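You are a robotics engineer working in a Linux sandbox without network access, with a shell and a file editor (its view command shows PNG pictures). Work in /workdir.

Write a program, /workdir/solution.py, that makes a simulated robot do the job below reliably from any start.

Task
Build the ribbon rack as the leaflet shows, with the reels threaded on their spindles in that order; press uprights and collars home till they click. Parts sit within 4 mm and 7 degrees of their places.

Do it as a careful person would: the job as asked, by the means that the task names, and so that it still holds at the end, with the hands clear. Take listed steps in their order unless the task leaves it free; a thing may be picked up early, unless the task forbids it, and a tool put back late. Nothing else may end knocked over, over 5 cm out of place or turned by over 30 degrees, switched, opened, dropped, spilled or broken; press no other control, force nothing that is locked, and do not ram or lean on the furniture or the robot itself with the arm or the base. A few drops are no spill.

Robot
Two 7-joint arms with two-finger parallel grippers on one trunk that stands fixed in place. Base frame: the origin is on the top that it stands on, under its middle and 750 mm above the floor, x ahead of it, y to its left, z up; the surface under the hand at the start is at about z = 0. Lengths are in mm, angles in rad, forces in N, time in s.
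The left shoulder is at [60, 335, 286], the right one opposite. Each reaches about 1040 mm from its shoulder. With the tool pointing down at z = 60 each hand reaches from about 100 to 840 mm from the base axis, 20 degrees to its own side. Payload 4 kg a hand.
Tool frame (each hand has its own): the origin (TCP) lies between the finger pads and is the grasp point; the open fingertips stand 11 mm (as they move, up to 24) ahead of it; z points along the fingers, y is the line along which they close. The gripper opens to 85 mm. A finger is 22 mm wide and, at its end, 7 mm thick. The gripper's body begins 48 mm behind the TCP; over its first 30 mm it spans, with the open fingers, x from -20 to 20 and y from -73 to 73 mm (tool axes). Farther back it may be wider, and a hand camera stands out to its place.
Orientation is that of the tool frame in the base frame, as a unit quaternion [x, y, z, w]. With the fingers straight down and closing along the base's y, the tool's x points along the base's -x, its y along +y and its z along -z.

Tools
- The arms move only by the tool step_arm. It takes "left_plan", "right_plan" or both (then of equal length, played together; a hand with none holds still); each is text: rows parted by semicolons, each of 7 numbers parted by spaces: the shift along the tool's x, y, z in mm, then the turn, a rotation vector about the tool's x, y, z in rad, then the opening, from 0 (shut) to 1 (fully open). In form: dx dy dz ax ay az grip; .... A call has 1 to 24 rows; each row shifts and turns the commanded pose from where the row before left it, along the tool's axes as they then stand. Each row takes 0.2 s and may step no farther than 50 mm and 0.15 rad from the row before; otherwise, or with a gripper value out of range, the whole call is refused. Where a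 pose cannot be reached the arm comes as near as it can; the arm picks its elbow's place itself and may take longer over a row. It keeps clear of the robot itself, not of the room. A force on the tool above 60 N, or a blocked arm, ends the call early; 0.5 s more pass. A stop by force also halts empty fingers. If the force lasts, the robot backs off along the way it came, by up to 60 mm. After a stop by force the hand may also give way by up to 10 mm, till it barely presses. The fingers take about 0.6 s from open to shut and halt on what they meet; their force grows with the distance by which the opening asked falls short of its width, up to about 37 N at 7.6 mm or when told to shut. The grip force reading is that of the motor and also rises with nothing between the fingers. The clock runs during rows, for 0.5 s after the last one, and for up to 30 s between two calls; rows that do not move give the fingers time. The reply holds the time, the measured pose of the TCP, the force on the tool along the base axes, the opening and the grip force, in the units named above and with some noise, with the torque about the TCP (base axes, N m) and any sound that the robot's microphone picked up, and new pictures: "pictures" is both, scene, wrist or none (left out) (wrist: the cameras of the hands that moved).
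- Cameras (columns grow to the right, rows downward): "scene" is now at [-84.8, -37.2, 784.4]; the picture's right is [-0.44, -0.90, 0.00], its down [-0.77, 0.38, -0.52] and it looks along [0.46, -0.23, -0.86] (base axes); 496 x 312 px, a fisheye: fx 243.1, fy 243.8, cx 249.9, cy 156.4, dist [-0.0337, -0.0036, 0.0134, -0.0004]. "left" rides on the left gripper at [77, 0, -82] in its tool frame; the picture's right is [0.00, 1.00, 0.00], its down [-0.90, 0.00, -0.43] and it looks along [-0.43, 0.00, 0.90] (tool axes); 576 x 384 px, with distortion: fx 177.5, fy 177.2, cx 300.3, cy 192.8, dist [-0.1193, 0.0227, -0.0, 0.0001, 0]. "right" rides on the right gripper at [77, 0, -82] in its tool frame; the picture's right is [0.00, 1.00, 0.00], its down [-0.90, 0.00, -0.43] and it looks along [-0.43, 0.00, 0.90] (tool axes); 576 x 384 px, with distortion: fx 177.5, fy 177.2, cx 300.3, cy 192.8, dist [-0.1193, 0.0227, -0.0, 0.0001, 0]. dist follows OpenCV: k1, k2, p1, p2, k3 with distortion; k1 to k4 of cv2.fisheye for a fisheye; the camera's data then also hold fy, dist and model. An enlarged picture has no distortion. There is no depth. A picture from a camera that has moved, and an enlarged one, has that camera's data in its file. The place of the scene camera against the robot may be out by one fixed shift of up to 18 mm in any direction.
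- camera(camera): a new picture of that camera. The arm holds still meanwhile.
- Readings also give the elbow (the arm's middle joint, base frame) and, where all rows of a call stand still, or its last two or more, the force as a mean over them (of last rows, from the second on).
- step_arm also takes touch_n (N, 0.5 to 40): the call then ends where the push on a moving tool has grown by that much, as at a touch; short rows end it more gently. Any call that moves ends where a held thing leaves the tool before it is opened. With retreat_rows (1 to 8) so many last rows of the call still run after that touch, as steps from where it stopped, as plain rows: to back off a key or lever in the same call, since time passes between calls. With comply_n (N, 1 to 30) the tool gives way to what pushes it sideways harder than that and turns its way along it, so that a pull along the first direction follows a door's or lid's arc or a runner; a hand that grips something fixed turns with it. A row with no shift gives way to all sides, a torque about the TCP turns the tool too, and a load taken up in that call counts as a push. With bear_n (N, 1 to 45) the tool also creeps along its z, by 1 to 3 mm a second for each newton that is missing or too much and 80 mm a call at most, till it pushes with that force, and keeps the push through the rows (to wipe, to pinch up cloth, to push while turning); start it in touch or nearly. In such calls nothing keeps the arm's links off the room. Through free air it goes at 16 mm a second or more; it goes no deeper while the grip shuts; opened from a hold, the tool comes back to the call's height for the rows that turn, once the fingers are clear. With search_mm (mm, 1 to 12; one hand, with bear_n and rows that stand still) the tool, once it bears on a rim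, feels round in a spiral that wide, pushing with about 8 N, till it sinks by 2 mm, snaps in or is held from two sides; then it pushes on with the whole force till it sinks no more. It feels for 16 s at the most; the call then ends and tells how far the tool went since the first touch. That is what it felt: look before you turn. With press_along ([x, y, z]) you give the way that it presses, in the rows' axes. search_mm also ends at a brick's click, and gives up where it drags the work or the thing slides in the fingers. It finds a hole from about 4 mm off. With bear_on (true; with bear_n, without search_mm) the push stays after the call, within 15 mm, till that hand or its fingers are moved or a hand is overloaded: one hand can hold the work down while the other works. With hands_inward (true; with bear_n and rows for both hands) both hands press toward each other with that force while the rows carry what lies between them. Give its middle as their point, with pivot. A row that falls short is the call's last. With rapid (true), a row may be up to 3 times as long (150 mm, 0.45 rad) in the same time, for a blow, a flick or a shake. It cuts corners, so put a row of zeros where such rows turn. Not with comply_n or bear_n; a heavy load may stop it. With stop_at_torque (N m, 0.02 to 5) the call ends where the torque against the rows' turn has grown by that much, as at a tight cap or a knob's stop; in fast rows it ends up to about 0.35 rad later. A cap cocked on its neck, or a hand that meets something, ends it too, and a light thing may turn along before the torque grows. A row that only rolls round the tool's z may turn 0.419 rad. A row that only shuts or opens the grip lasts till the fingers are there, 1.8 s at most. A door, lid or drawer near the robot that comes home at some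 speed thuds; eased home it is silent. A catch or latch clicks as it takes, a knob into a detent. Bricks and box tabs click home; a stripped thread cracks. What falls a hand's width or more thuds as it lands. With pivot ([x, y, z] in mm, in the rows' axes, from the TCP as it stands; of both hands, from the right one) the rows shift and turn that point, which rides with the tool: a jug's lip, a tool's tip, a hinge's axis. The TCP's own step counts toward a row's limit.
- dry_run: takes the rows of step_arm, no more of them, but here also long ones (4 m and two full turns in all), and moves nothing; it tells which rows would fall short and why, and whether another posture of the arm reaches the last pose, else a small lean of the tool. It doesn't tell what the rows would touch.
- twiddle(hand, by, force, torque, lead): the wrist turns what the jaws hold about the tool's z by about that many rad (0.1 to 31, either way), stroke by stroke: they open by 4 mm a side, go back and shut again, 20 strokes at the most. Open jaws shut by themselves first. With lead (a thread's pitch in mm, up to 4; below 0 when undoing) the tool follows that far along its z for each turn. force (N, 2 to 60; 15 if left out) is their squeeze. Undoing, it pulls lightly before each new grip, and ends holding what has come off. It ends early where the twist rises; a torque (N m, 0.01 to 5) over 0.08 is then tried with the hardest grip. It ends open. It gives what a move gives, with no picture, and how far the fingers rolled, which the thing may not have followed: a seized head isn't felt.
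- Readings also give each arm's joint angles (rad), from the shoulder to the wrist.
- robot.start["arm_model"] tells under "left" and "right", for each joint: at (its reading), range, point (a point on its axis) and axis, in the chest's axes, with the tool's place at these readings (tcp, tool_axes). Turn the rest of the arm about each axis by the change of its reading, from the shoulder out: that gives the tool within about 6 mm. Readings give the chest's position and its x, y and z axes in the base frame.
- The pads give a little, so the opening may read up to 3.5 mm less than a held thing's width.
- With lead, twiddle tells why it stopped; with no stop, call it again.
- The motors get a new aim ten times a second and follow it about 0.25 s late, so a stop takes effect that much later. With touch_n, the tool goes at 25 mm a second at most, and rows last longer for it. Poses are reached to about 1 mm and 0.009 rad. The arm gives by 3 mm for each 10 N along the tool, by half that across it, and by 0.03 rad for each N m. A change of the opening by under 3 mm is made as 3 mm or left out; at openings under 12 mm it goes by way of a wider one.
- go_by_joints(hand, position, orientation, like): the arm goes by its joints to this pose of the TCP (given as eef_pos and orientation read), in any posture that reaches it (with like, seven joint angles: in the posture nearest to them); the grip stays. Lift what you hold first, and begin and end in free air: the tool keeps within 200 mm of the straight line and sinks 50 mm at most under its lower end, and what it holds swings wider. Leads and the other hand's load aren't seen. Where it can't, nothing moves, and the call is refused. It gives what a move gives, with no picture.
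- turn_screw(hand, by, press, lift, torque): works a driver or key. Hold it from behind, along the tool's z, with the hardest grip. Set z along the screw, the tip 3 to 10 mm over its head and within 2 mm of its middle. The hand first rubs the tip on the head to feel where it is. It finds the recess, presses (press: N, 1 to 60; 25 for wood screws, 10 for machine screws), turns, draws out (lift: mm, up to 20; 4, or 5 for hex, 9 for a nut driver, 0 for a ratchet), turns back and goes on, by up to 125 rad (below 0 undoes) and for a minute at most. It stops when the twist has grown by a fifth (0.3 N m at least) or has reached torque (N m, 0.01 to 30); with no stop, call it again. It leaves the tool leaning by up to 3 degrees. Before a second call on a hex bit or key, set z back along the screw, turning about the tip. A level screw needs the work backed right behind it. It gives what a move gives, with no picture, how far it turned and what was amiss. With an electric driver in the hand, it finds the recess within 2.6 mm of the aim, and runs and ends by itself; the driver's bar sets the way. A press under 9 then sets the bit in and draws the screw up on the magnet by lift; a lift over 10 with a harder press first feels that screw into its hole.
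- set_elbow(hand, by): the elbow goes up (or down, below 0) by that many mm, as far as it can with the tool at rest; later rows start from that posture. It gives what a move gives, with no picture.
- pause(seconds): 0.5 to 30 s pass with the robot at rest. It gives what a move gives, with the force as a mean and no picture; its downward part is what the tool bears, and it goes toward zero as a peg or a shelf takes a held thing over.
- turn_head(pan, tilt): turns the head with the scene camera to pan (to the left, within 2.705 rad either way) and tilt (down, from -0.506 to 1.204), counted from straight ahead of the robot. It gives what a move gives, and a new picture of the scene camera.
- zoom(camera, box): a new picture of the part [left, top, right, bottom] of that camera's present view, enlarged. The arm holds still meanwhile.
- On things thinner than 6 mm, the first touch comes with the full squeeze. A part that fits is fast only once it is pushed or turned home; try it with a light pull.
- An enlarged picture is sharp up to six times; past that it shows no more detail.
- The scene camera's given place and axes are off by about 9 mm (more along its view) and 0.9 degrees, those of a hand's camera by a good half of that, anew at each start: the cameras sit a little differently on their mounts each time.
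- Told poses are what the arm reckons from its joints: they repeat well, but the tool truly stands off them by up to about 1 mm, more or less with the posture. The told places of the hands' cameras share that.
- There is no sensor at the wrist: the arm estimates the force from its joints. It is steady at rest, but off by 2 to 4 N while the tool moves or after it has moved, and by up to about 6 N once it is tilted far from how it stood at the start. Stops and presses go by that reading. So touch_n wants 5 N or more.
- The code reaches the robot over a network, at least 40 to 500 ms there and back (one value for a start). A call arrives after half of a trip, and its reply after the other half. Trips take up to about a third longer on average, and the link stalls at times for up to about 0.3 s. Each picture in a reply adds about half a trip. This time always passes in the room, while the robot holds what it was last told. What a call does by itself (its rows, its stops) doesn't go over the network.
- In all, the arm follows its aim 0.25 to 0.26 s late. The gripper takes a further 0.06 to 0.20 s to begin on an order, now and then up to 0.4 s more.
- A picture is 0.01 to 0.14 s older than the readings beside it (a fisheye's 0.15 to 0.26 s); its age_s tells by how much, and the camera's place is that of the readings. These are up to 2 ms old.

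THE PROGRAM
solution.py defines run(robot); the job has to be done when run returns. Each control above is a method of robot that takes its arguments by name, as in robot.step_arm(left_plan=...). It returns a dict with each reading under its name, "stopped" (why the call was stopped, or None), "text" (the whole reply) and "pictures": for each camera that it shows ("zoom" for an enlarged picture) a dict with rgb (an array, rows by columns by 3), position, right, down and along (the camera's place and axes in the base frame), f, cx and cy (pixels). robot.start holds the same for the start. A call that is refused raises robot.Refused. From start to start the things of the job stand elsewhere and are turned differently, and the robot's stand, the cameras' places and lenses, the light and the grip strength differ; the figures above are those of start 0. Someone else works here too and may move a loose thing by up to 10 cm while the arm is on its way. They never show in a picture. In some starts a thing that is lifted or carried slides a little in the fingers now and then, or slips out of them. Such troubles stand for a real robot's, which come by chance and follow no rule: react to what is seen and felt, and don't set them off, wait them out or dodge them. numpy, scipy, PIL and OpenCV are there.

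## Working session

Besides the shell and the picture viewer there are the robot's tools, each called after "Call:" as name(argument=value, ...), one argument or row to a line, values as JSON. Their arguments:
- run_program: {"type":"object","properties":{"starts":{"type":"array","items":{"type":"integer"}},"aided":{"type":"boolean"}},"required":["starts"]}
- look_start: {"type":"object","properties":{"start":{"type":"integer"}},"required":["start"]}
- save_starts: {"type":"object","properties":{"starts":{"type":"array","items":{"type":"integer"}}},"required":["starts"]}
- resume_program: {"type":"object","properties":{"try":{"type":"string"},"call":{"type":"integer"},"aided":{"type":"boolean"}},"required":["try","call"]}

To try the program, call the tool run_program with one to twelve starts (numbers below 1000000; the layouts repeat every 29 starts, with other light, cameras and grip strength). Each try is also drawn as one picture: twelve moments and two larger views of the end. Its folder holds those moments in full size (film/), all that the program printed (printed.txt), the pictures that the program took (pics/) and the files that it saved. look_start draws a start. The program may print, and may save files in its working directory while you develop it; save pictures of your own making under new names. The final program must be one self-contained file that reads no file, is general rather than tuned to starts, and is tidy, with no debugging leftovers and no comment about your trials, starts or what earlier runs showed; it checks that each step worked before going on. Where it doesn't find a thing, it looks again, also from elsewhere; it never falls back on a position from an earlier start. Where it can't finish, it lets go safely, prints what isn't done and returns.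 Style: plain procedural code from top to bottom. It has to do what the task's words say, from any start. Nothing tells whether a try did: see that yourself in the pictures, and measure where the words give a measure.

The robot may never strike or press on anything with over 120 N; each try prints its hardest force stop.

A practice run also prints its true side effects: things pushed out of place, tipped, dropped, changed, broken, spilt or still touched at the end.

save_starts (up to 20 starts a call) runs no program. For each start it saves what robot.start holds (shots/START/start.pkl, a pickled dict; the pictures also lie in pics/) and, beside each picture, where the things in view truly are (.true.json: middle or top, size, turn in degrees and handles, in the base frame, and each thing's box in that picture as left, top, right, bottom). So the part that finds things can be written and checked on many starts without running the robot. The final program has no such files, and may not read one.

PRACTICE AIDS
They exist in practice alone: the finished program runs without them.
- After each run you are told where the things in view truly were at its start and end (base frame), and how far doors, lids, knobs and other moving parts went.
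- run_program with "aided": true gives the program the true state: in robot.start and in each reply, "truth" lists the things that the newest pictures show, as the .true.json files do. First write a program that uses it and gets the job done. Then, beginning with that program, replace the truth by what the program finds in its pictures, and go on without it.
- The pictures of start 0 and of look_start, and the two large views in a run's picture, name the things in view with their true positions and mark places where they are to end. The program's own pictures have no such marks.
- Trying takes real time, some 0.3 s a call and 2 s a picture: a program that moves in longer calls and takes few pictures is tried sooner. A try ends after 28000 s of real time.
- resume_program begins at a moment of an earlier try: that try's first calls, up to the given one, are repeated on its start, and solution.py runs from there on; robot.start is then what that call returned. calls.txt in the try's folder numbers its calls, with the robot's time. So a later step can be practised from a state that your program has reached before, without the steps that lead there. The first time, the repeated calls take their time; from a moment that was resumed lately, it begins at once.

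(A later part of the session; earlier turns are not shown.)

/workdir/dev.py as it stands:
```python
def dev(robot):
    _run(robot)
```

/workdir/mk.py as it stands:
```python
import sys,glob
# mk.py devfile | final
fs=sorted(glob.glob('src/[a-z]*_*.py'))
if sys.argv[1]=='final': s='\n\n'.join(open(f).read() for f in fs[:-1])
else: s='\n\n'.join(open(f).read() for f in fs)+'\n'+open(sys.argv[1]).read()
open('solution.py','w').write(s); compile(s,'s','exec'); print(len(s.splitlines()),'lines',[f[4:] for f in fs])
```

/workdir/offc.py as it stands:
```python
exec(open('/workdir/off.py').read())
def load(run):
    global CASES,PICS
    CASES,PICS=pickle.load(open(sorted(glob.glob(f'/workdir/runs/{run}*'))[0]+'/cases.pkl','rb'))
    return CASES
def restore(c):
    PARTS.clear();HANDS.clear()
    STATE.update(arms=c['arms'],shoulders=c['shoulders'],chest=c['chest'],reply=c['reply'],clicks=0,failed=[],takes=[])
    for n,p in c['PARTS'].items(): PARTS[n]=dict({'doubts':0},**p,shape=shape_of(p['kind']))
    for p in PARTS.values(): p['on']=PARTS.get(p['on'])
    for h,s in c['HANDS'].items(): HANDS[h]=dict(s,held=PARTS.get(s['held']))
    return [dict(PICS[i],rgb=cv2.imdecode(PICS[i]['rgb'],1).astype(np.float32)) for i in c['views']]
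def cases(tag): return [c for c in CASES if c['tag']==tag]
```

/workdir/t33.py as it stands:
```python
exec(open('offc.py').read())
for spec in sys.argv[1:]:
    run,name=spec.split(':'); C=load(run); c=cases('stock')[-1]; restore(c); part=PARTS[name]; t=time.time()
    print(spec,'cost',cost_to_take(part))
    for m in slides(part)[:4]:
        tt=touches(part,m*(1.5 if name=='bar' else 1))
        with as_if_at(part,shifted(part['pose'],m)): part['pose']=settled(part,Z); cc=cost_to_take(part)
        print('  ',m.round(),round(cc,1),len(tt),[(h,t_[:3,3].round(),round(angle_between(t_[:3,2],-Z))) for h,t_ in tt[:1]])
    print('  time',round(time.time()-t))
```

```bash
cd /workdir; cat src/f_steps.py
```

```text
# ---------------------------------------------------------------- taking and putting

def place_on(on, seat, way, entered, aside=0, click=False):
    """A seat in another part, the way to it as moves off the seat, and from how far above it on a part counts as being in."""
    return {'on': on, 'seat': seat, 'way': way, 'entered': entered, 'aside': aside, 'click': click, 'clicks': STATE['clicks']}


def free_place(frame):
    return dict(place_on(PARTS['tray'], inverse(PARTS['tray']['pose']) @ frame, [pose(LIFT * Z)], LIFT), free=True)


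def free_places(part):
    """Some places on the bench where the part can rest in a handy way: the roomiest and nearest first.

    An upright is stood on its back edge, from where it can be taken by its faces.
    """
    middle, width, places = middle_of(part['shape']), grip_width(part), []
    if part['kind'] == 'upright':
        lying, grip, width = spun(X, -90), pose((0, 18, 66)) @ spun(X, 30) @ downward(90), 12
    elif is_disc(part):
        lying, grip = pose(), round_grip(part, 0, 0, 0)
    else:
        tilt, pitch = (95, -55) if part['kind'] == 'spindle' else (90, -90)
        lying, grip = spun(Y, tilt), round_grip(part, middle[2], pitch, 0)
    lying = lying @ pose(-middle)
    lying = shifted(lying, (MAT_TOP + 1 - placed(lying, part['shape']['skin'])[:, 2].min()) * Z)
    hole = (PARTS['tray']['pose'] @ stand_seats()[0])[:3, 3]
    for x, y, yaw in product(range(-390, 360, 25), range(-110, 101, 25), range(0, 360, 45)):
        frame = bench_axes() @ pose((x, y, 0)) @ spun(Z, yaw) @ lying
        cost = min(awkwardness(hand, backed(frame @ grip, 70)) for hand in HANDS)
        if cost < 4 and distance_to(dict(part, pose=frame), [hole], 60) > 55:
            room = clearance([shifted(frame @ grip, 8 * Z)], width + SPARE_OPENING, (part['shape'], inverse(grip)), [part['name']], 30)
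            if room > 10:
                corners = outline_of(dict(part, pose=frame))
                step = np.ptp(ground_under(corners + 8 * np.sign(corners - corners.mean(0))))
                places.append((np.hypot(*(frame[:2, 3] - (centre_of(part)[:2] + hole[:2]) / 2)) / 15 + cost + min(step, 8) - room, frame))
    return [free_place(frame) for _, frame in sorted(places, key=lambda place: place[0])[:60:3]]


def approach(part, place, hands):
    """Brings an open hand close to the part, and measures where that lies. Returns the hand and its grip."""
    for _ in range(3):
        hand, grip = choose_grip(part, place, hands)
        planned = part['pose'] @ grip
        STATE['takes'] = [planned]
        park(other_hand(hand))
        set_opening(hand, opening_for(part, planned)[0])
        if not travel(hand, backed(planned, 70)):
            raise Trouble(f"there is no way to the {part['name']}")
        views = [snap_part(hand, part)]
        if part['on'] is PARTS['tray']:
            check_part(part['on'], views)
        if not check_part(part, views):
            raise Trouble(f"the {part['name']} is not where it was")
        distance, angle = gap(planned, part['pose'] @ grip)
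        if distance < 4 and angle < 4:
            break
    return hand, grip


def pick_up(part, place, hands):
    """Takes the part so that it can go to its place. Returns the hand."""
    hand, grip = approach(part, place, hands)
    tool, opening = backed(part['pose'] @ grip, -1.5 if part.pop('missed', False) else 0), opening_now(hand)
    go_straight(hand, backed(tool, 35))
    left = feel_to(hand, tool)
    if left > 5:
        go_straight(hand, backed(tool, 70))
        raise Trouble(f"something is in the way of the {part['name']}")
    if left > 1:
        tool = backed(tool, left + 0.5)
        go_straight(hand, tool)
    set_opening(hand, squeeze_for(part))
    if not grips(hand, part):
        part['missed'] = not is_disc(part)
        set_opening(hand, opening)
        go_straight(hand, backed(tool, 70))
        raise Trouble(f"the fingers missed the {part['name']}")
    HANDS[hand]['held'] = part
    seats = seats_at(part['pose'], part['on']) + ([] if 'free' in place else [(place['on'], place['seat'])])
    part.update(hand=hand, in_hand=inverse(tool) @ part['pose'], on=None, taken_from=(part['pose'], part['on']), seats=seats,
                shape=shape_of(part['kind']))
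    go_straight(hand, shifted(tool, LIFT * Z), 6)
    return hand


def let_go(hand, on):
    part = HANDS[hand]['held']
    set_opening(hand, grip_width(part) + TIGHT_OPENING)
    HANDS[hand]['held'] = None
    release(part, on)


def carry_to(hand, place):
    """Carries the held part to the entry of its place. Returns the tool's pose with the part home, or None."""
    part, width = HANDS[hand]['held'], grip_width(HANDS[hand]['held'])
    ways = ways_to_put(hand, part, part['in_hand'], place)
    for _, tool in sorted(ways, key=lambda way: way[0] + gap(HANDS[hand]['aim'], way[1])[1] / 90):
        if can_carry(hand, reading(hand, 'joint angles'), HANDS[hand]['aim'], tool, place, width, load_of(hand)):
            travel(hand, lookout_for(tool, place))
            return tool
    return None


def line_up(hand, place):
    """Carries the held part to its place and measures both. Returns the tool's pose with the part home."""
    part = HANDS[hand]['held']
    for _ in range(3):
        tool = carry_to(hand, place)
        if tool is None:
            raise Trouble(f"there is no way to carry the {part['name']}")
        seat = inverse(place['on']['pose']) @ tool @ part['in_hand']
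        if not check_held(hand):
            raise Trouble(f"the {part['name']} lies badly in the fingers")
        if not check_part(place['on'], [snap_part(hand, place['on'])]):
            raise Trouble(f"the {place['on']['name']} is not where it was")
        measured = place['on']['pose'] @ seat @ inverse(part['in_hand'])
        if gap(measured, tool)[0] < 6 and gap(measured, tool)[1] < 4:
            break
    return measured


def short_of(hand, tool):
    return reading(hand, 'eef_pos')[2] - tool[2, 3]


def tap_about(hand, tool, entered, offsets):
    """Lowers the held part at these offsets from the pose, one after another, till it slides in. Returns whether it does."""
    for offset in offsets:
        goal, height = shifted(tool, offset), short_of(hand, tool) + 4
        rise(hand, tool[2, 3] + height - HANDS[hand]['aim'][2, 3])
        go_exactly(hand, shifted(goal, height * Z))
        if feel_to(hand, goal, 9) < entered:
            return True
    return False


def tap_round(hand, tool, entered):
    """Gets the held part off a rim that would go along with it if it rubbed. Returns whether it is in."""
    ways = [placed(spun(Z, angle), unit(tool[:3, 0] * (1, 1, 0))) for angle in (180, 0, 120, -120, 60, -60)]
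    return tap_about(hand, tool, entered, [far * way for far in (1.2, 2.4) for way in ways])


def tap_along_sight(hand, tool, entered):
    """Gets the foot of the held spindle from the top of the stand into the hole. Returns whether it is in.

    A picture tells well in which direction the foot lies, and the top that it touches tells how far away.
    """
    state, part = HANDS[hand], HANDS[hand]['held']
    seat = tool @ part['in_hand']
    if not check_held(hand):
        return False
    sight = part['pose'][:3, 3] - (tool_pose(hand) @ state['mount'] @ state['correction'])[:3, 3]
    touching = shifted(part['pose'], sight * (seat[2, 3] + FLANGE_LOW - part['pose'][2, 3]) / sight[2])
    offsets = [far * unit(sight * (1, 1, 0)) for far in (0, 1.6, -1.6, 3.2, -3.2)]
    return tap_about(hand, seat @ inverse(touching) @ tool_pose(hand), entered, offsets)


def circle_for_hole(hand, tool, entered):
    """Feels round in spirals for as long as the held part sinks. Returns whether it is in."""
    state, before = HANDS[hand], np.inf
    while entered < short_of(hand, tool) < before - 2:
        before = short_of(hand, tool)
        play(hand, [state['aim']] * 3, bear_n=9, search_mm=4, press_along=(-state['aim'][2, :3]).tolist())
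        state['aim'] = shifted(tool_pose(hand), -max(0, reading(hand, 'wrist_force')[2]) / 2 * Z)
        feel_to(hand, shifted(state['aim'], -short_of(hand, tool) * Z), 9)
    return short_of(hand, tool) <= entered


def tip_into(hand, tool, place):
    """Dips the back end of a tenon into its slot, draws it to the slot's end, and levels it. Returns whether it is in."""
    for offset in (0, 1.2, -1.2, 0, 2.4, -2.4):
        above, dipped, drawn, level, home = stops_in(shifted(tool, offset * place['on']['pose'][:3, 0]), place)
        go_exactly(hand, above)
        if feel_to(hand, dipped) < 3:
            play(hand, between(HANDS[hand]['aim'], drawn, 1.5) + between(drawn, level, 2))
            if feel_to(hand, home, 11) < place['entered']:
                return True
            break
    rise(hand, 22 - short_of(hand, tool))
    return False


def lower_into(hand, tool, place):
    """Lowers the held part into its place, and feels for the hole if it meets the rim. Returns whether it is in."""
    state, part, path, entered = HANDS[hand], HANDS[hand]['held'], way_in(tool, place), place['entered']
    go_exactly(hand, path[0])
    play(hand, path[1:], touch_n=6)
    if short_of(hand, tool) > entered:
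        play(hand, [frame for frame in path if frame[2, 3] < state['aim'][2, 3]] or path[-1:], touch_n=11)
    if is_disc(part) or part['kind'] in OPEN_ROLLS:
        feel_for_hole = tap_round
    else:
        feel_for_hole = tap_along_sight if part['kind'] == 'spindle' else circle_for_hole
    if short_of(hand, tool) <= entered or feel_for_hole(hand, tool, entered):
        return True
    rise(hand, 3)
    play(hand, [frame for frame in path[::-1] if short_of(hand, frame) < -2] or [state['aim']])
    return False


def press(hand, most):
    """Pushes down harder and harder, till it clicks or up to this force."""
    start, clicks = tool_pose(hand), STATE['clicks']
    aim = HANDS[hand]['aim']
    for _ in range(14):
        aim = shifted(aim, -np.clip((most + 2 - reading(hand, 'wrist_force')[2]) / 2, 1, 4) * Z)
        if play(hand, between(HANDS[hand]['aim'], aim, 2.5) + [aim]) or STATE['clicks'] > clicks:
            break
        if reading(hand, 'wrist_force')[2] > most or reading(hand, 'eef_pos')[2] < start[2, 3] - 10:
            break
    go_straight(hand, shifted(HANDS[hand]['aim'], (reading(hand, 'eef_pos')[2] - HANDS[hand]['aim'][2, 3]) * Z), 6)


def press_from_above(hand, part, place):
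    """Presses a part home with the fingertips on top of it, unless it stands too high to be in its place."""
    if part['kind'] == 'upright':
        opening, spot = 0, pose((0, LOWER_NOTCH[0] - 1, 58))
    else:
        opening, spot = 12, pose((0, 0, 5))
    tool = pointed(pose(placed(part['pose'] @ spot, (0, 0, fingertip(opening))), HANDS[hand]['aim'][:3, :3]), -Z)
    rise(hand, 55 if part['kind'] == 'upright' else 30)
    set_opening(hand, opening)
    if travel(hand, shifted(tool, 25 * Z)):
        if feel_to(hand, shifted(tool, -3 * Z)) < place['entered'] + 4:
            press(hand, 52)
        go_straight(hand, shifted(tool, 30 * Z))


def carry(part, place, hands):
    """Takes the part to its place and lets go of it there. Returns the hand."""
    hand = pick_up(part, place, hands)
    insert = tip_into if part['kind'] == 'upright' else lower_into
    if not any(insert(hand, line_up(hand, place), place) for _ in range(3)):
        raise Trouble(f"the {part['name']} does not go in")
    if part['kind'] == 'upright' and STATE['clicks'] == place['clicks']:
        press(hand, 22)
    let_go(hand, place['on'])
    part['pose'] = place['on']['pose'] @ place['seat']
    play(hand, way_out(HANDS[hand]['aim'], place))
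    if place['on']['kind'] in ('base', 'rack'):
        check_part(place['on'], [snap_part(hand, place['on'])])
    if not place['click'] and not (check_part(part, [snap_part(hand, part)]) and sits_in(part, place)):
        lose(part)
        raise Trouble(f"the {part['name']} does not sit right")
    return hand


def put(part, place, hands):
    """Gets the part into its place, and makes sure by the click or by a look that it sits there."""
    if not (part['on'] is place['on'] if place['click'] else sits_in(part, place)):
        hands = [carry(part, place, hands)] * 2
    part['on'] = place['on']
    for hand in hands:
        if place['click'] and STATE['clicks'] == place['clicks']:
            park(other_hand(hand))
            press_from_above(hand, part, place)
    if place['click'] and STATE['clicks'] == place['clicks']:
        part['on'] = None
        raise Trouble(f"the {part['name']} did not click")
    return part


def sits_in(part, place):
    seat = place['on']['pose'] @ place['seat']
    askew = min(angle_between((part['pose'] @ spin)[:3, 2], seat[:3, 2]) for spin in spins_of(part, 360))
    return gap(part['pose'], seat)[0] < 5 and askew < 6


def set_down(hand):
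    """Lowers the held part till it rests, lets go of it, and draws the hand away."""
    part = HANDS[hand]['held']
    skin = placed(part['pose'], part['shape']['skin'])
    goal = shifted(HANDS[hand]['aim'], -max(0, (skin[:, 2] - ground_under(skin)).min() + 2) * Z)
    if feel_to(hand, goal) > 5:
        feel_to(hand, goal, 10)
    let_go(hand, None)
    part['pose'] = settled(part, Z)
    play(hand, between(HANDS[hand]['aim'], backed(HANDS[hand]['aim'], 70)))


def lay_down(hand, places):
    """Sets the held part down on the first of these places that it can get to, or else right below."""
    for place in places:
        if carry_to(hand, place) is not None:
            check_held(hand)
            carry_to(hand, place)
            break
    set_down(hand)


@contextmanager
def as_if_at(part, frame):
    """For planning: the part has this pose for the while."""
    real, part['pose'] = part['pose'], frame
    try:
        yield
    finally:
        part['pose'] = real


def cost_to_take(part):
    return min([cost + way[0] for cost, grip in grips_of(part) for hand in HANDS for way in ways_to_take(hand, part, grip)],
               default=np.inf)


def lay_aside(part, goal=None):
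    """Lays the part on a free place of the bench; with a goal, on one from where it can get there."""
    places = free_places(part) if cost_to_take(part) < np.inf else []
    hands = sorted(HANDS, key=lambda hand: np.linalg.norm(centre_of(part) - STATE['shoulders'][hand]))
    for place in places:
        with suppress(NoWay):
            if goal is not None:
                choose_grip(part, place, hands)
                with as_if_at(part, place['on']['pose'] @ place['seat']):
                    choose_grip(part, goal, hands)
            return lay_down(pick_up(part, place, hands), [place, *places])
    raise NoWay(f"there is no way to lay the {part['name']} aside")


def slides(part):
    """Moves that roll or slide a lying part to where it can be taken, or else to more room: the best first."""
    skin, found = placed(part['pose'], part['shape']['skin']), []
    across = np.degrees(np.arctan2(part['pose'][1, 2], part['pose'][0, 2])) + 90
    for bearing in range(0, 360, 180 if can_roll(part) else 45):
        for length in (14, 28, 42, 56):
            move = placed(spun(Z, across + bearing), length * X)
            raised = skin + move + (MAT_TOP + 1 - min(MAT_TOP - 2, skin[:, 2].min())) * Z
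            room = np.min([distances_to(other, raised, 30) for other in PARTS.values() if other is not part], 0)
            if room.min() < 0 or not on_bench(raised):
                break
            with as_if_at(part, shifted(part['pose'], move)):
                part['pose'] = settled(part, Z)
                found.append((min(cost_to_take(part), 300 - 10 * room.mean()) + length, move))
    return [move for _, move in sorted(found, key=lambda each: each[0])]


def touches(part, stroke):
    """Hands and tool poses with the shut fingertips on top of the part that have room for this stroke: the best first."""
    skin, found = placed(part['pose'], part['shape']['skin']), []
    for along in (0, 25, -25, 50, -50) if part['kind'] == 'bar' else (0,):
        top = skin.mean(0) + along * part['pose'][:3, 2]
        top[2] = skin[np.argsort(np.hypot(*(skin - top)[:, :2].T))[:20], 2].max()
        for hand, yaw, pitch in product(HANDS, range(0, 360, 90 if can_roll(part) else 30), (0, 20, -20)):
            tool = pose(top) @ downward(np.degrees(np.arctan2(stroke[1], stroke[0])) + yaw, pitch)
            tool = backed(tool, fingertip(0)) @ pose((11 * np.sign(tool[2, 0]) * (pitch != 0), 0, 0))
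            cost = awkwardness(hand, tool) + abs(along) / 10 + abs(pitch) / 4 + 4 * abs(np.sin(np.radians(yaw)))
            if cost < np.inf and clearance([tool, *between(tool, shifted(tool, stroke))], 0, None, [part['name']]) > 2:
                found.append((cost, hand, tool))
    return [way[1:] for way in sorted(found, key=lambda way: way[0])]


def drag(part):
    """Draws a part that is hemmed in a little aside, with the shut fingertips on top of it."""
    gearing = 1.5 if part['kind'] == 'bar' else 1.9 if can_roll(part) else 1.0      # what rolls goes less far than the hand
    for move in slides(part) if part['on'] is None else ():
        for hand, tool in touches(part, gearing * move)[:6]:
            park(other_hand(hand))
            set_opening(hand, 0)
            if travel(hand, backed(tool, LIFT)):
                state = HANDS[hand]
                if 1 < feel_to(hand, backed(tool, -8)) < 18:
                    play(hand, between(state['aim'], shifted(state['aim'], gearing * move), 2.5), bear_n=8,
                         press_along=(-tool[2, :3]).tolist())
                    state['aim'], part['pose'] = tool_pose(hand), shifted(part['pose'], move)
                return rise(hand, 2 * LIFT)
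    raise Trouble(f"the {part['name']} cannot be taken")


def make_way(part, goal):
    """Lays the part where it is easier to take; if it is hemmed in, a neighbour goes instead, or it is dragged."""
    skin = placed(part['pose'], part['shape']['skin'])
    loose = [other for other in PARTS.values()
             if other is not part and other['on'] is None and is_small(other) and distance_to(other, skin, 40) < 30]
    for each in [part] + sorted(loose, key=lambda other: distance_to(other, skin, 40)):
        with suppress(NoWay):
            return lay_aside(each, goal if each is part else None)
    return drag(part)


def put_back(hand):
    """Gets rid of the held part: an upright goes back into its slot, anything else is laid down."""
    part = HANDS[hand]['held']
    frame, on = part['taken_from']
    place = dict(free_place(frame), entered=6)
    if part['kind'] == 'upright' and on is not None and carry_to(hand, place) is not None:
        check_held(hand)
        is_in = lower_into(hand, frame @ inverse(part['in_hand']), place)
        set_down(hand)
        part['on'] = on if is_in else None
    else:
        lay_down(hand, ([place] if on is None else []) + free_places(part))


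def free_hands():
    """Sets down what the hands hold, and takes them up out of the work."""
    for hand, state in HANDS.items():
        for _ in range(2):
            try:
                if state['held'] is not None:
                    put_back(hand)
                rise(hand, 200 - state['aim'][2, 3])
                break
            except Trouble as trouble:
                print(f'While clearing the hands: {trouble}.')


def attempt(step, *details):
    """Does the step, and takes stock anew whenever that goes wrong. Returns what the step returns."""
    for _ in range(9):
        try:
            return step(*details)
        except Trouble as trouble:
            print(f'Looking again: {trouble}.')
            STATE['failed'] += STATE['takes']
            free_hands()
            take_stock()
    return step(*details)


def fill(place, names, hands):
    """Puts one of these like parts in the place, making way for that if need be. Returns the part."""
    known = [PARTS[name] for name in names if name in PARTS]
    if not known:
        raise Trouble(f'the {names[0]} is not to be seen') if names[0] in LOST else CameApart(f'the {names[0]} came apart')
    seat = place['on']['pose'] @ place['seat']
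    known = [part for part in known if part['on'] is place['on'] and gap(part['pose'], seat)[0] < 20] or known
    for _ in range(3):
        for part in known:
            with suppress(NoWay):
                return put(part, place, hands)
        make_way(known[0], place)
        for hand in HANDS:
            park(hand)
    return put(known[0], place, hands)
```

```bash
cd /workdir; cat src/g_main.py src/db_search.py
```

```text
# ---------------------------------------------------------------- the job

def begin(robot):
    start = robot.start
    STATE.update(robot=robot, reply=start, chest=np.array(start['chest position']), clicks=0, popped=False, rounds=0,
                 takes=[], failed=[], spindles={},
                 arms={hand: {key: np.array(value) for key, value in model.items()} for hand, model in start['arm_model'].items()})
    STATE['shoulders'] = {hand: STATE['chest'] + model['point'][1] for hand, model in STATE['arms'].items()}
    for hand in ('left', 'right'):
        lens = start['pictures'][hand]
        HANDS[hand] = {'aim': tool_pose(hand), 'axes': tool_pose(hand)[:3, :3], 'grip': 1.0, 'held': None, 'lens': lens,
                       'correction': np.eye(4), 'mount': inverse(tool_pose(hand)) @ camera_of(lens)}


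def get_bearings():
    """Finds the large things, and learns from the base how the cameras sit on the hands."""
    for hand in HANDS:
        rise(hand, HIGH - HANDS[hand]['aim'][2, 3])
        park(hand)
    views = find_bench()
    tray = PARTS['tray']
    for i in (0, 1):
        add_part(f'upright {i + 1}', 'upright', tray['pose'] @ pose((*HOLDER_SLOTS[i], HOLDER_TOP)), tray)
        add_part(f'spindle {i + 1}', 'spindle', tray['pose'] @ stand_seats()[i], tray)
    add_part('bar', 'bar', tray['pose'] @ pose(CRADLE) @ spun(Y, 90), tray)
    for name in (*UPPER_REELS, *LOWER_REELS, 'collar 1', 'collar 2'):
        lose(new_part(name, name.split()[0], pose()))
    for hand in ('left', 'right'):
        park(other_hand(hand))
        calibrate(hand)
    for name in ('tray', 'mat', 'leaflet'):
        if name in PARTS:
            move_part(PARTS[name], refit(PARTS[name], views, 16)[0])


def join(name, members):
    """From now on these parts count as one, which lies as the first of them does."""
    for member in members:
        del PARTS[member['name']]
    add_part(name, name, members[0]['pose'], members[0]['on'])['members'] = members


def remaining(kind):
    return [part for part in (*PARTS.values(), *LOST.values()) if part['kind'] == kind]


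def set_uprights():
    base, heel = PARTS['base'], pose((0, SLOT_Y + 50, BASE_TOP - 12))
    way = [pose((0, y, z)) @ heel @ spun(X, -tilt) @ inverse(heel)
           for y, z, tilt in ((-3.5, 22, 6), (-3.5, 6, 6), (1.5, 6, 6), (1, 6, 0))]
    members = [base]
    for seat in upright_seats()[::-1]:
        names = [part['name'] for part in remaining('upright') if part['on'] is not base]
        members.append(attempt(fill, place_on(base, seat, way, 5, click=True), names, ('right', 'left')))
    join('rack', members)


def stand_spindle(name):
    """Stands a spindle for this roll in the stand's inner hole, with room all round it, and returns it."""
    tray = PARTS['tray']
    place = place_on(tray, stand_seats()[0], [pose(26 * Z)], 6)
    foot = placed(tray['pose'] @ place['seat'], (0, 0, 30))
    spindle = STATE['spindles'].get(name) or min(
        remaining('spindle'), key=lambda part: distance_to(part, [foot], 500) + 1e3 * (part['name'] in LOST))
    STATE['spindles'][name] = fill(place, [spindle['name']], ('right', 'left'))
    for part in list(PARTS.values()):
        skin = placed(part['pose'], part['shape']['skin'])
        if part is not spindle and is_small(part) and distance_to(spindle, skin[skin[:, 2] > STAND_TOP + 8], 70) < 65:
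            lay_aside(part)
    unpack(spindle)
    return spindle


def make_roll(name):
    """Threads the reels on a spindle and locks them with a collar."""
    spindle = attempt(stand_spindle, name)
    members = [spindle]
    for colour in ROLLS[name]:
        depth = SPINDLE_TIP - reel_seat(colour)[2, 3] + reel_width(colour) / 2
        place = place_on(spindle, shifted(reel_seat(colour), 2 * Z), [pose((depth + 7) * Z)], 4, aside=55)
        members.append(attempt(fill, place, [colour], ('left', 'right')))
        members[-1]['pose'] = spindle['pose'] @ reel_seat(colour)
    place = place_on(spindle, pose((0, 0, SHOULDER + 5)), [pose(34 * Z)], 15, aside=40, click=True)
    members.append(attempt(fill, place, [collar['name'] for collar in remaining('collar')], ('right', 'left')))
    join(name, members)
    STATE['popped'] = False


def mount_roll(name):
    """Makes the roll and lays it in the rack; once more, should it come apart on the way."""
    for _ in range(3):
        make_roll(name)
        with suppress(CameApart):
            return lay_in_rack(name)
    raise Trouble(f'the {name} keeps coming apart')


def lay_in_rack(name):
    notch, middle, way = {'upper roll': (UPPER_NOTCH, 74.6, [(0, 0, 40)]),
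                          'lower roll': (LOWER_NOTCH, 74.6, [(0, -14, 55), (0, 0, 6)]),
                          'bar': (BAR_NOTCH, 0, [(0, -10, 40), (0, 0, 6)])}[name]
    attempt(fill, place_on(PARTS['rack'], notch_seat(notch, middle), [pose(stop) for stop in way], 4), [name], ('right', 'left'))


def check_rack():
    """Looks the rack over, and lays back in whatever has come out of its notches."""
    take_stock()
    for name in (*ROLLS, 'bar'):
        lay_in_rack(name)


def run(robot):
    begin(robot)
    steps = [('finding the parts', get_bearings), ('taking stock', take_stock), ('setting the uprights', set_uprights)]
    steps += [(f'threading and laying in the {name}', mount_roll, name) for name in ROLLS]
    steps += [('laying in the bar', lay_in_rack, 'bar'), ('the last look', check_rack)]
    try:
        while steps:
            steps[0][1](*steps[0][2:])
            del steps[0]
        print('The rack is built.')
    except (Trouble, CameApart, robot.Refused) as trouble:
        print(f"Stopped, because {trouble}. Not done: {', '.join(step[0] for step in steps)}.")
    try:
        free_hands()
        for hand in HANDS:
            park(hand)
    except (Trouble, robot.Refused) as trouble:
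        print(f'The hands are not parked: {trouble}.')
def settled(part, ray):
    """The part's pose, slid along the line of sight till it rests on the table or on other parts."""
    skin = placed(part['pose'], part['shape']['skin'])

    def free(up):
        moves = [up * ray + (x, y, 0) for x in (0, -4, 4) for y in (0, -4, 4)]
        return skin[:, 2].min() + up > 0 and any(all(distance_to(other, skin + move) > 0 for other in PARTS.values() if other is not part) for move in moves)

    was_free = free(0)
    for up in np.arange(0, 14, 0.5) * (-1 if was_free else 1):
        if free(up) != was_free:
            return shifted(part['pose'], up * ray)
    return part['pose']


def colour_of(view, part):
    """Hue, saturation and brightness."""
    middle = middle_of(part['shape'])
    points = placed(part['pose'], middle + 0.75 * (part['shape']['skin'] - middle))
    rgb = np.median(sample(view['rgb'], pixels(view, points)), axis=0)
    return cv2.cvtColor(np.float32([[rgb]]) / 255, cv2.COLOR_RGB2HSV)[0, 0]


def colour_gap(colour, kind):
    if kind not in COLOURS:
        return 0.0
    return np.hypot(abs(chroma(*colour[:2]) - chroma(*COLOURS[kind][:2])), 0.4 * (colour[2] - COLOURS[kind][2]))


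def has_its_colours(view, part):
    """Whether the view shows the part's own colours there, and not rather those of a reel that lies under it."""
    if part['kind'] in THREADED:
        return colour_share(part, [view], part['pose'][None]) > 0.3 or part['pose'][2, 2] > 0.95
    colour = colour_of(view, part)
    rivals = [other for other in PARTS.values() if is_disc(part) and is_disc(other) and gap(part['pose'], other['pose'])[0] < 30]
    return colour_gap(colour, part['kind']) <= min([0.3] + [colour_gap(colour, other['kind']) for other in rivals])


def sightings(kind, views, on_side, height, count):
    """What may be loose parts of this kind, with their middles at about this height."""
    shape = shape_of(kind)
    sides = (90, -90) if kind == 'upright' else (90,)
    turns = [spun(Z, yaw) @ spun(Y, side) for side in sides for yaw in range(0, 360, 3)] if on_side else [pose()]
    turns = [each @ pose(-middle_of(shape)) for each in turns]
    top, scale = 0 if on_side else shape['high'][2], 2.5 if kind == 'upright' else 1.5
    rough = [(score, shifted(frame, height * Z), view) for view in views
             for score, frame in matches(view, shape, turns, height + top, scale, count, 20)]
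    taken = [placed(part['pose'], middle_of(part['shape'])) for part in PARTS.values() if part['on'] is None and is_small(part)]
    found = []
    for _, frame, view in sorted(rough, key=lambda each: -each[0]):
        middle = placed(frame, middle_of(shape))
        if len(found) < count and all(np.hypot(*(middle - other)[:2]) > 15 for other in taken):
            taken.append(middle)
            part = new_part('sighting', kind, frame)
            ray = line_of_sight(view, part)
            part['pose'], share = fit_loose(part, [view], ray)
            seen = len(edges_in(view, part, part['pose'])) / len(edges_from(eye_pose(view)[:3, 3], shape, part['pose']))
            found.append({'share': share * seen ** 0.2, 'colour': colour_of(view, part), 'ray': ray, 'rough': frame,
                          'part': part, 'view': view})
    return found


def look_closely(part, ray):
    """Fits a part to two close pictures from either side. Returns whether they bear out its shape and colour."""
    spot = pose(placed(part['pose'], middle_of(part['shape'])) * (1, 1, 0), bench_axes()[:3, :3])
    views = [view for x, y in ((-80, 50), (80, 10)) for view in look_down(spot @ pose((x, y, 0)), [outline_of(part)], 200, 25)]
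    if not views:
        return False
    part['pose'] = fit_loose(part, views, ray)[0]
    check_part(part, views)
    merits = [fit(part, [view], freedom(2, 0.5), 2.0)[1] - colour_gap(colour_of(view, part), part['kind']) for view in views]
    return np.mean(merits) > GOOD_FIT - 0.1


def search(kinds, views, on_side, height):
    """Looks for the lost parts of these kinds, which have about the same shape, and tells them apart by colour."""
    lost = [part for part in LOST.values() if part['kind'] in kinds]
    found = sightings(lost[0]['kind'], views, on_side, height, len(lost) + 5) if lost else []
    while lost and found:
        merit = np.array([[each['share'] - colour_gap(each['colour'], part['kind']) for each in found] for part in lost])
        i, j = np.unravel_index(merit.argmax(), merit.shape)
        part, sighting = lost[i], found.pop(j)
        if merit[i, j] < 0.4:
            break
        if part['kind'] in UPPER_REELS + LOWER_REELS and not on_side:
            top = sighting['part']['pose'] @ pose(sighting['part']['shape']['high'] * Z)
            part['pose'] = top @ pose(-part['shape']['high'] * Z)
            part['pose'] = settled(part, sighting['ray'])
            sure = merit[i, j] > GOOD_FIT and check_part(part, [sighting['view']])
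        else:
            part['pose'] = sighting['rough']
            sure = look_closely(part, sighting['ray'])
        if sure:
            find(lost.pop(i), settled(part, sighting['ray']), None)


def edge_volume(views, grid, directions):
    """For each direction and each point of the grid: how well the views bear out an edge there that no known part has."""
    volume = np.zeros((len(directions), *grid.shape[:-1]), np.float32)
    for view in views:
        spots, scale = pixels(view, grid), view['f'] / np.linalg.norm(eye_pose(view)[:3, 3] - grid.mean((0, 1, 2)))
        field = sample(np.pad(edge_field(view['rgb'], 1.5 * scale)[1:-1, 1:-1], ((1, 1), (1, 1), (0, 0))), spots)
        slopes = np.stack([pixels(view, grid + step) - spots for step in np.eye(3)], -1).astype(np.float32)
        for i, direction in enumerate(directions.astype(np.float32)):
            volume[i] += (field * across_doubled(unit(slopes @ direction))).sum(-1) / len(views)
    points = grid.reshape(-1, 3)
    room = np.min([points[:, 2]] + [distances_to(part, points) for part in PARTS.values()], 0).reshape(grid.shape[:-1])
    return np.where(room < -6, np.float32(-0.3), maximum_filter(volume * (room > 3), (1, 2, 2, 2)))


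def tumbled(part):
    """Turns about the part's middle that cover the ways in which it may lean or stand."""
    if part['kind'] == 'upright':
        angles = product(range(0, 360, 8), range(-16, 17, 8), range(-88, 89, 8))
    elif is_disc(part):
        angles = product(range(0, 360, 12), [0], range(0, 91, 10))
    else:
        angles = product(range(0, 360, 6), [0], range(0, 139, 6))
    return [spun(Z, yaw) @ spun(X, pitch) @ spun(Y, lean) @ pose(-middle_of(part['shape'])) for yaw, pitch, lean in angles]


def fallen_guesses(part, views, spot, count):
    """The poses, with the part's middle round this spot, whose edges agree best with the views."""
    step, rim, size = (3.0, 11, (27, 27, 24)) if is_disc(part) else (5.0, 20, (53, 53, 26))
    corner = np.r_[spot[:2] - step * (size[0] // 2), 0]
    grid = corner + step * (np.moveaxis(np.indices(np.add(size, 2 * rim)), 0, -1) - rim)
    directions = unit(np.array([way for way in product(range(-2, 3), repeat=3) if way > (0, 0, 0) and np.gcd.reduce(way) == 1]))
    volume, found = edge_volume(views, grid, directions), []
    for frame in tumbled(part):
        edges = np.vstack([edges_from(eye_pose(view)[:3, 3] - spot, part['shape'], frame) for view in views])
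        edges = edges[np.linspace(0, len(edges) - 1, 70).astype(int)]
        cells = np.round(placed(frame, edges[:, :3]) / step).astype(int) + rim
        ways = np.abs(edges[:, 3:] @ frame[:3, :3].T @ directions.T).argmax(1)
        score = np.zeros(size, np.float32)
        for way, (x, y, z) in zip(ways, cells):
            score += volume[way, x:x + size[0], y:y + size[1], z:z + size[2]]
        found.append((score.max(), shifted(frame, corner + step * np.array(np.unravel_index(score.argmax(), size)))))
    return distinct(part, [frame for _, frame in sorted(found, key=lambda each: -each[0])], count, 14)


def colour_spot(view, colours):
    """How clearly the view shows a patch of these colours that is no known thing, and where that is on the bench."""
    height, size, surround = (0, 10, 1) if len(colours) == 1 else (35, 26, 0)
    small = cv2.resize(view['rgb'], None, fx=1 / 6, fy=1 / 6, interpolation=cv2.INTER_AREA)
    spots, eye = 6 * np.argwhere(np.ones(small.shape[:2]))[:, ::-1] + 2.5, eye_pose(view)[:3, 3]
    known = [(part['shape'], part['pose']) for part in PARTS.values() if is_small(part) or part['kind'] == 'leaflet']
    known.append((fingers_shape(view['opening']), view['tool']))
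    free = ~np.any([hidden_by(*thing, on_plane(view, spots, height), eye, 2) for thing in known], 0).reshape(small.shape[:2])
    blur, score = size * view['f'] / eye[2] / 6, 1.0
    for colour in colours:
        match = colour_match(small, colour) ** 3 * free
        if colour in ('white', 'collar'):
            match *= np.exp(-((small.max(2) / 255 - (colour == 'white') * 0.8 - 0.15) / 0.2) ** 2)
        score *= np.maximum(0, cv2.GaussianBlur(match, (0, 0), blur) - surround * cv2.GaussianBlur(match, (0, 0), 3 * blur))
    return score.max(), on_plane(view, spots[score.argmax()], 30)[0]


def coloured_guesses(part, views, view):
    """The poses of threaded reels, along the line on which this view shows their colours, that suit the views best."""
    spot, reels = colour_spot(view, THREADED[part['kind']])[1], THREADED[part['kind']]
    middle = np.mean([reel_seat(colour)[:3, 3] for colour in reels], 0)
    frames = [pose(spot + (eye_pose(view)[:3, 3] - spot) * t - middle) for t in np.linspace(0, 0.3, 12)]
    for count, shift, degrees, keep in ((12000, 10, 180, 60), (4000, 6, 10, 30), (3000, 3, 4, 100)):
        frames = jolted(part, frames, count, shift, degrees)
        frames = frames[above_ground(part, frames)]
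        frames = frames[np.argsort(-colour_share(part, views, frames))[:keep]]
    return distinct(part, frames, 4, 12)


def fit_fallen(part, views, guesses):
    """Fits a part that may lean or stand anyhow, from rough guesses. Returns its pose and the share borne out."""
    fits = [(part['pose'], 0.0)]
    for guess in guesses:
        closer = best_guesses(dict(part, pose=guess), views, jolted(part, guess, 2000, 3.5, 3))
        frame, share = best_fit(part, views, freedom(6, 6), closer, 4.0)
        seen = sum(len(edges_in(view, part, frame)) for view in views)
        whole = sum(len(edges_from(eye_pose(view)[:3, 3], part['shape'], frame)) for view in views)
        fits.append((frame, share * (seen / whole) ** 0.3))
    return max(fits, key=lambda found: found[1])


def look_about(points):
    """Three close pictures of these points, from different sides."""
    spot = pose(points.mean(0) * (1, 1, 0), bench_axes()[:3, :3])
    return [view for x, y in ((-85, 30), (0, -50), (85, 30)) for view in look_down(spot @ pose((x, y, 0)), [points], 225, 14)]


def space_round(spot, size):
    return placed(pose(spot * (1, 1, 0), bench_axes()[:3, :3]), block(-size, size, -size, size, 10, 70))


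def search_by_colours(part, kinds, views):
    """Looks for a lost spindle with reels, which is of one of these kinds, wherever the views show their colours."""
    def guesses(trial):
        return coloured_guesses(trial, views, max(views, key=lambda view: colour_spot(view, THREADED[trial['kind']])[0]))

    def colours(trial):
        return colour_share(trial, views, trial['pose'][None])[0]

    trials = [new_part(part['name'], kind, pose()) for kind in kinds]
    for trial in trials:
        trial['pose'] = guesses(trial)[0]
    rough = max(trials, key=lambda trial: len(THREADED[trial['kind']]) * (colours(trial) - 0.35))
    views = look_about(space_round(centre_of(rough), 60 if len(kinds) == 1 else 100)) if colours(rough) > 0.35 else []
    if not views:
        return
    for trial in trials:
        trial['pose'], trial['share'] = fit_fallen(trial, views, [rough['pose']] + guesses(trial))
    best = max(trials, key=lambda trial: len(THREADED[trial['kind']]) * (colours(trial) + trial['share'] - 1.1))
    if best['share'] > proof_for(best) and colours(best) > 0.4:
        part.update(kind=best['kind'], shape=best['shape'])
        find(part, best['pose'], None)
        for colour in OPEN_ROLLS.get(best['kind'], ()):
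            del LOST[colour]


def search_near(part, spots):
    """Looks closely round these spots for a lost part that may lean on something or stand on its rim."""
    for spot in spots:
        views = look_about(space_round(spot, 50 if is_disc(part) else 95))
        if len(views) > 1:
            frame, share = fit_fallen(part, views, fallen_guesses(part, views, spot, 12))
            if share > GOOD_FIT and any(has_its_colours(view, dict(part, pose=frame)) for view in views):
                find(part, frame, None)
                return


def colour_spots(views, colour):
    """The few spots at which the views show this colour best."""
    spots = []
    for score, spot in sorted((colour_spot(view, [colour]) for view in views), key=lambda found: -found[0]):
        if score > 0.05 and all(np.linalg.norm(spot - other) > 30 for other in spots):
            spots.append(spot)
    return spots[:3]


def shown_at(part, views, reach=8.0):
    """The pose, close to the supposed one, at which the views that see most of the part bear it out; or None."""
    counts = [len(edges_in(view, part, part['pose'])) * view['f'] for view in views]
    for i in np.argsort(counts)[:-4:-1]:
        frame, share = refit(part, [views[i]], reach) if counts[i] > 0.4 * max(counts) else (None, 0)
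        if share > proof_for(part) and has_its_colours(views[i], dict(part, pose=frame)):
            return frame
    return None


def is_shown(part, views, reach=8.0):
    """Whether the views bear the part out; its pose is put right where it has clearly moved."""
    frame = shown_at(part, views, reach)
    if frame is not None and np.abs(outline_of(dict(part, pose=frame)) - outline_of(part))[:, :2].max() > 6:
        move_part(part, frame)
    return frame is not None


def search_seats(part, views):
    """Looks for a lost part where it has sat or was to sit: in these views, and then from close by."""
    for close, (on, seat) in product((False, True), part['seats']):
        trial = dict(part, pose=on['pose'] @ seat, on=on)
        vacant = all(gap(trial['pose'], other['pose'])[0] > 8 for other in PARTS.values())
        if vacant and on['name'] in PARTS and not can_roll(on):
            frame = shown_at(trial, look_about(outline_of(trial)) if close else views)
            if frame is not None and gap(frame, trial['pose'])[0] < (5 if is_disc(part) else 10):
                find(part, trial['pose'], on)
                return


def take_stock():
    """Looks over the whole bench: which parts are still where they were, and where the others are."""
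    views = look_round(STATE['rounds'])
    STATE['rounds'] += 1
    for part in list(PARTS.values()):
        bare = not any(other['on'] is part for other in PARTS.values())
        if part['kind'] in ('base', 'rack', 'tray', 'mat') and not is_shown(part, views):
            is_shown(part, views, 110)
        elif is_small(part) and bare and part['on'] in (None, PARTS['tray'], PARTS.get('rack')) and not is_shown(part, views):
            lose(part)
    for name in ROLLS:
        for member in LOST.pop(name)['members'] if name in LOST and STATE['popped'] else ():
            lose(member)
    for part in list(LOST.values()):
        search_seats(part, views)
    for name, spindle in STATE['spindles'].items():
        kinds = [kind for kind, reels in OPEN_ROLLS.items() if set(reels) <= set(LOST) & set(ROLLS[name])]
        if name in LOST:
            search_by_colours(LOST[name], [name], views)
        elif spindle['name'] in LOST and kinds:
            search_by_colours(spindle, kinds, views)
    search(['upright'], views, True, 22)
    search(UPPER_REELS + LOWER_REELS, views, False, 18)
    for kind, on_side, height in (('spindle', True, 16), ('bar', True, 15), ('collar', False, 11)):
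        search([kind], views, on_side, height)
    for part in sorted(LOST.values(), key=is_disc, reverse=True):
        if is_disc(part):
            search_near(part, colour_spots(views, part['kind']))
        elif part['kind'] not in THREADED and 'taken_from' in part:
            search_near(part, [part['last_seen']])
    for name, spindle in STATE['spindles'].items():
        pack(spindle, ROLLS[name])
```

```bash
cd /workdir; python3 mk.py dev.py; timeout 560 python3 t33.py 028_start2:bar "028_start23:upright 2" "028_start13:collar 1" "027_start2:upright 1"
```

```text
2390 lines ['a_shapes.py', 'b_motion.py', 'c_vision.py', 'd_look.py', 'da_survey.py', 'db_search.py', 'e_handle.py', 'f_steps.py', 'g_main.py', 'z_dev.py']
028_start2:bar cost inf
   [14.  2.  0.] 3.4 47 [('right', array([ 552., -308.,   45.]), 0)]
   [28.  3.  0.] 1.0 47 [('right', array([ 552., -308.,   45.]), 0)]
   [42.  5.  0.] 1.0 47 [('right', array([ 552., -308.,   45.]), 0)]
   [56.  7.  0.] 1.0 34 [('right', array([ 552., -308.,   45.]), 0)]
  time 21
028_start23:upright 2 cost inf
   [ 26. -10.   0.] 4.2 52 [('right', array([ 376., -291.,   49.]), 0)]
   [25. 12.  0.] 4.2 52 [('right', array([ 376., -291.,   49.]), 0)]
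   [ 39. -14.   0.] 3.4 52 [('right', array([ 376., -291.,   49.]), 0)]
   [38. 18.  0.] 3.4 48 [('right', array([ 376., -291.,   49.]), 0)]
  time 2
028_start13:collar 1 cost inf
   [12.  7.  0.] 15.4 5 [('right', array([ 526., -299.,   44.]), 20)]
   [24. 14.  0.] 7.8 5 [('right', array([ 526., -299.,   44.]), 20)]
   [27. -7.  0.] 11.5 2 [('right', array([ 526., -298.,   44.]), 20)]
   [37. 21.  0.] 1.4 5 [('right', array([ 526., -299.,   44.]), 20)]
  time 5
027_start2:upright 1 cost inf
   [-49.  26.   0.] inf 20 [('right', array([ 426., -357.,   59.]), 0)]
   [-37.  20.   0.] inf 20 [('right', array([ 426., -357.,   59.]), 0)]
   [-25.  13.   0.] inf 20 [('right', array([ 426., -357.,   59.]), 0)]
   [-12.   7.   0.] inf 20 [('right', array([ 426., -357.,   59.]), 0)]
  time 1
```

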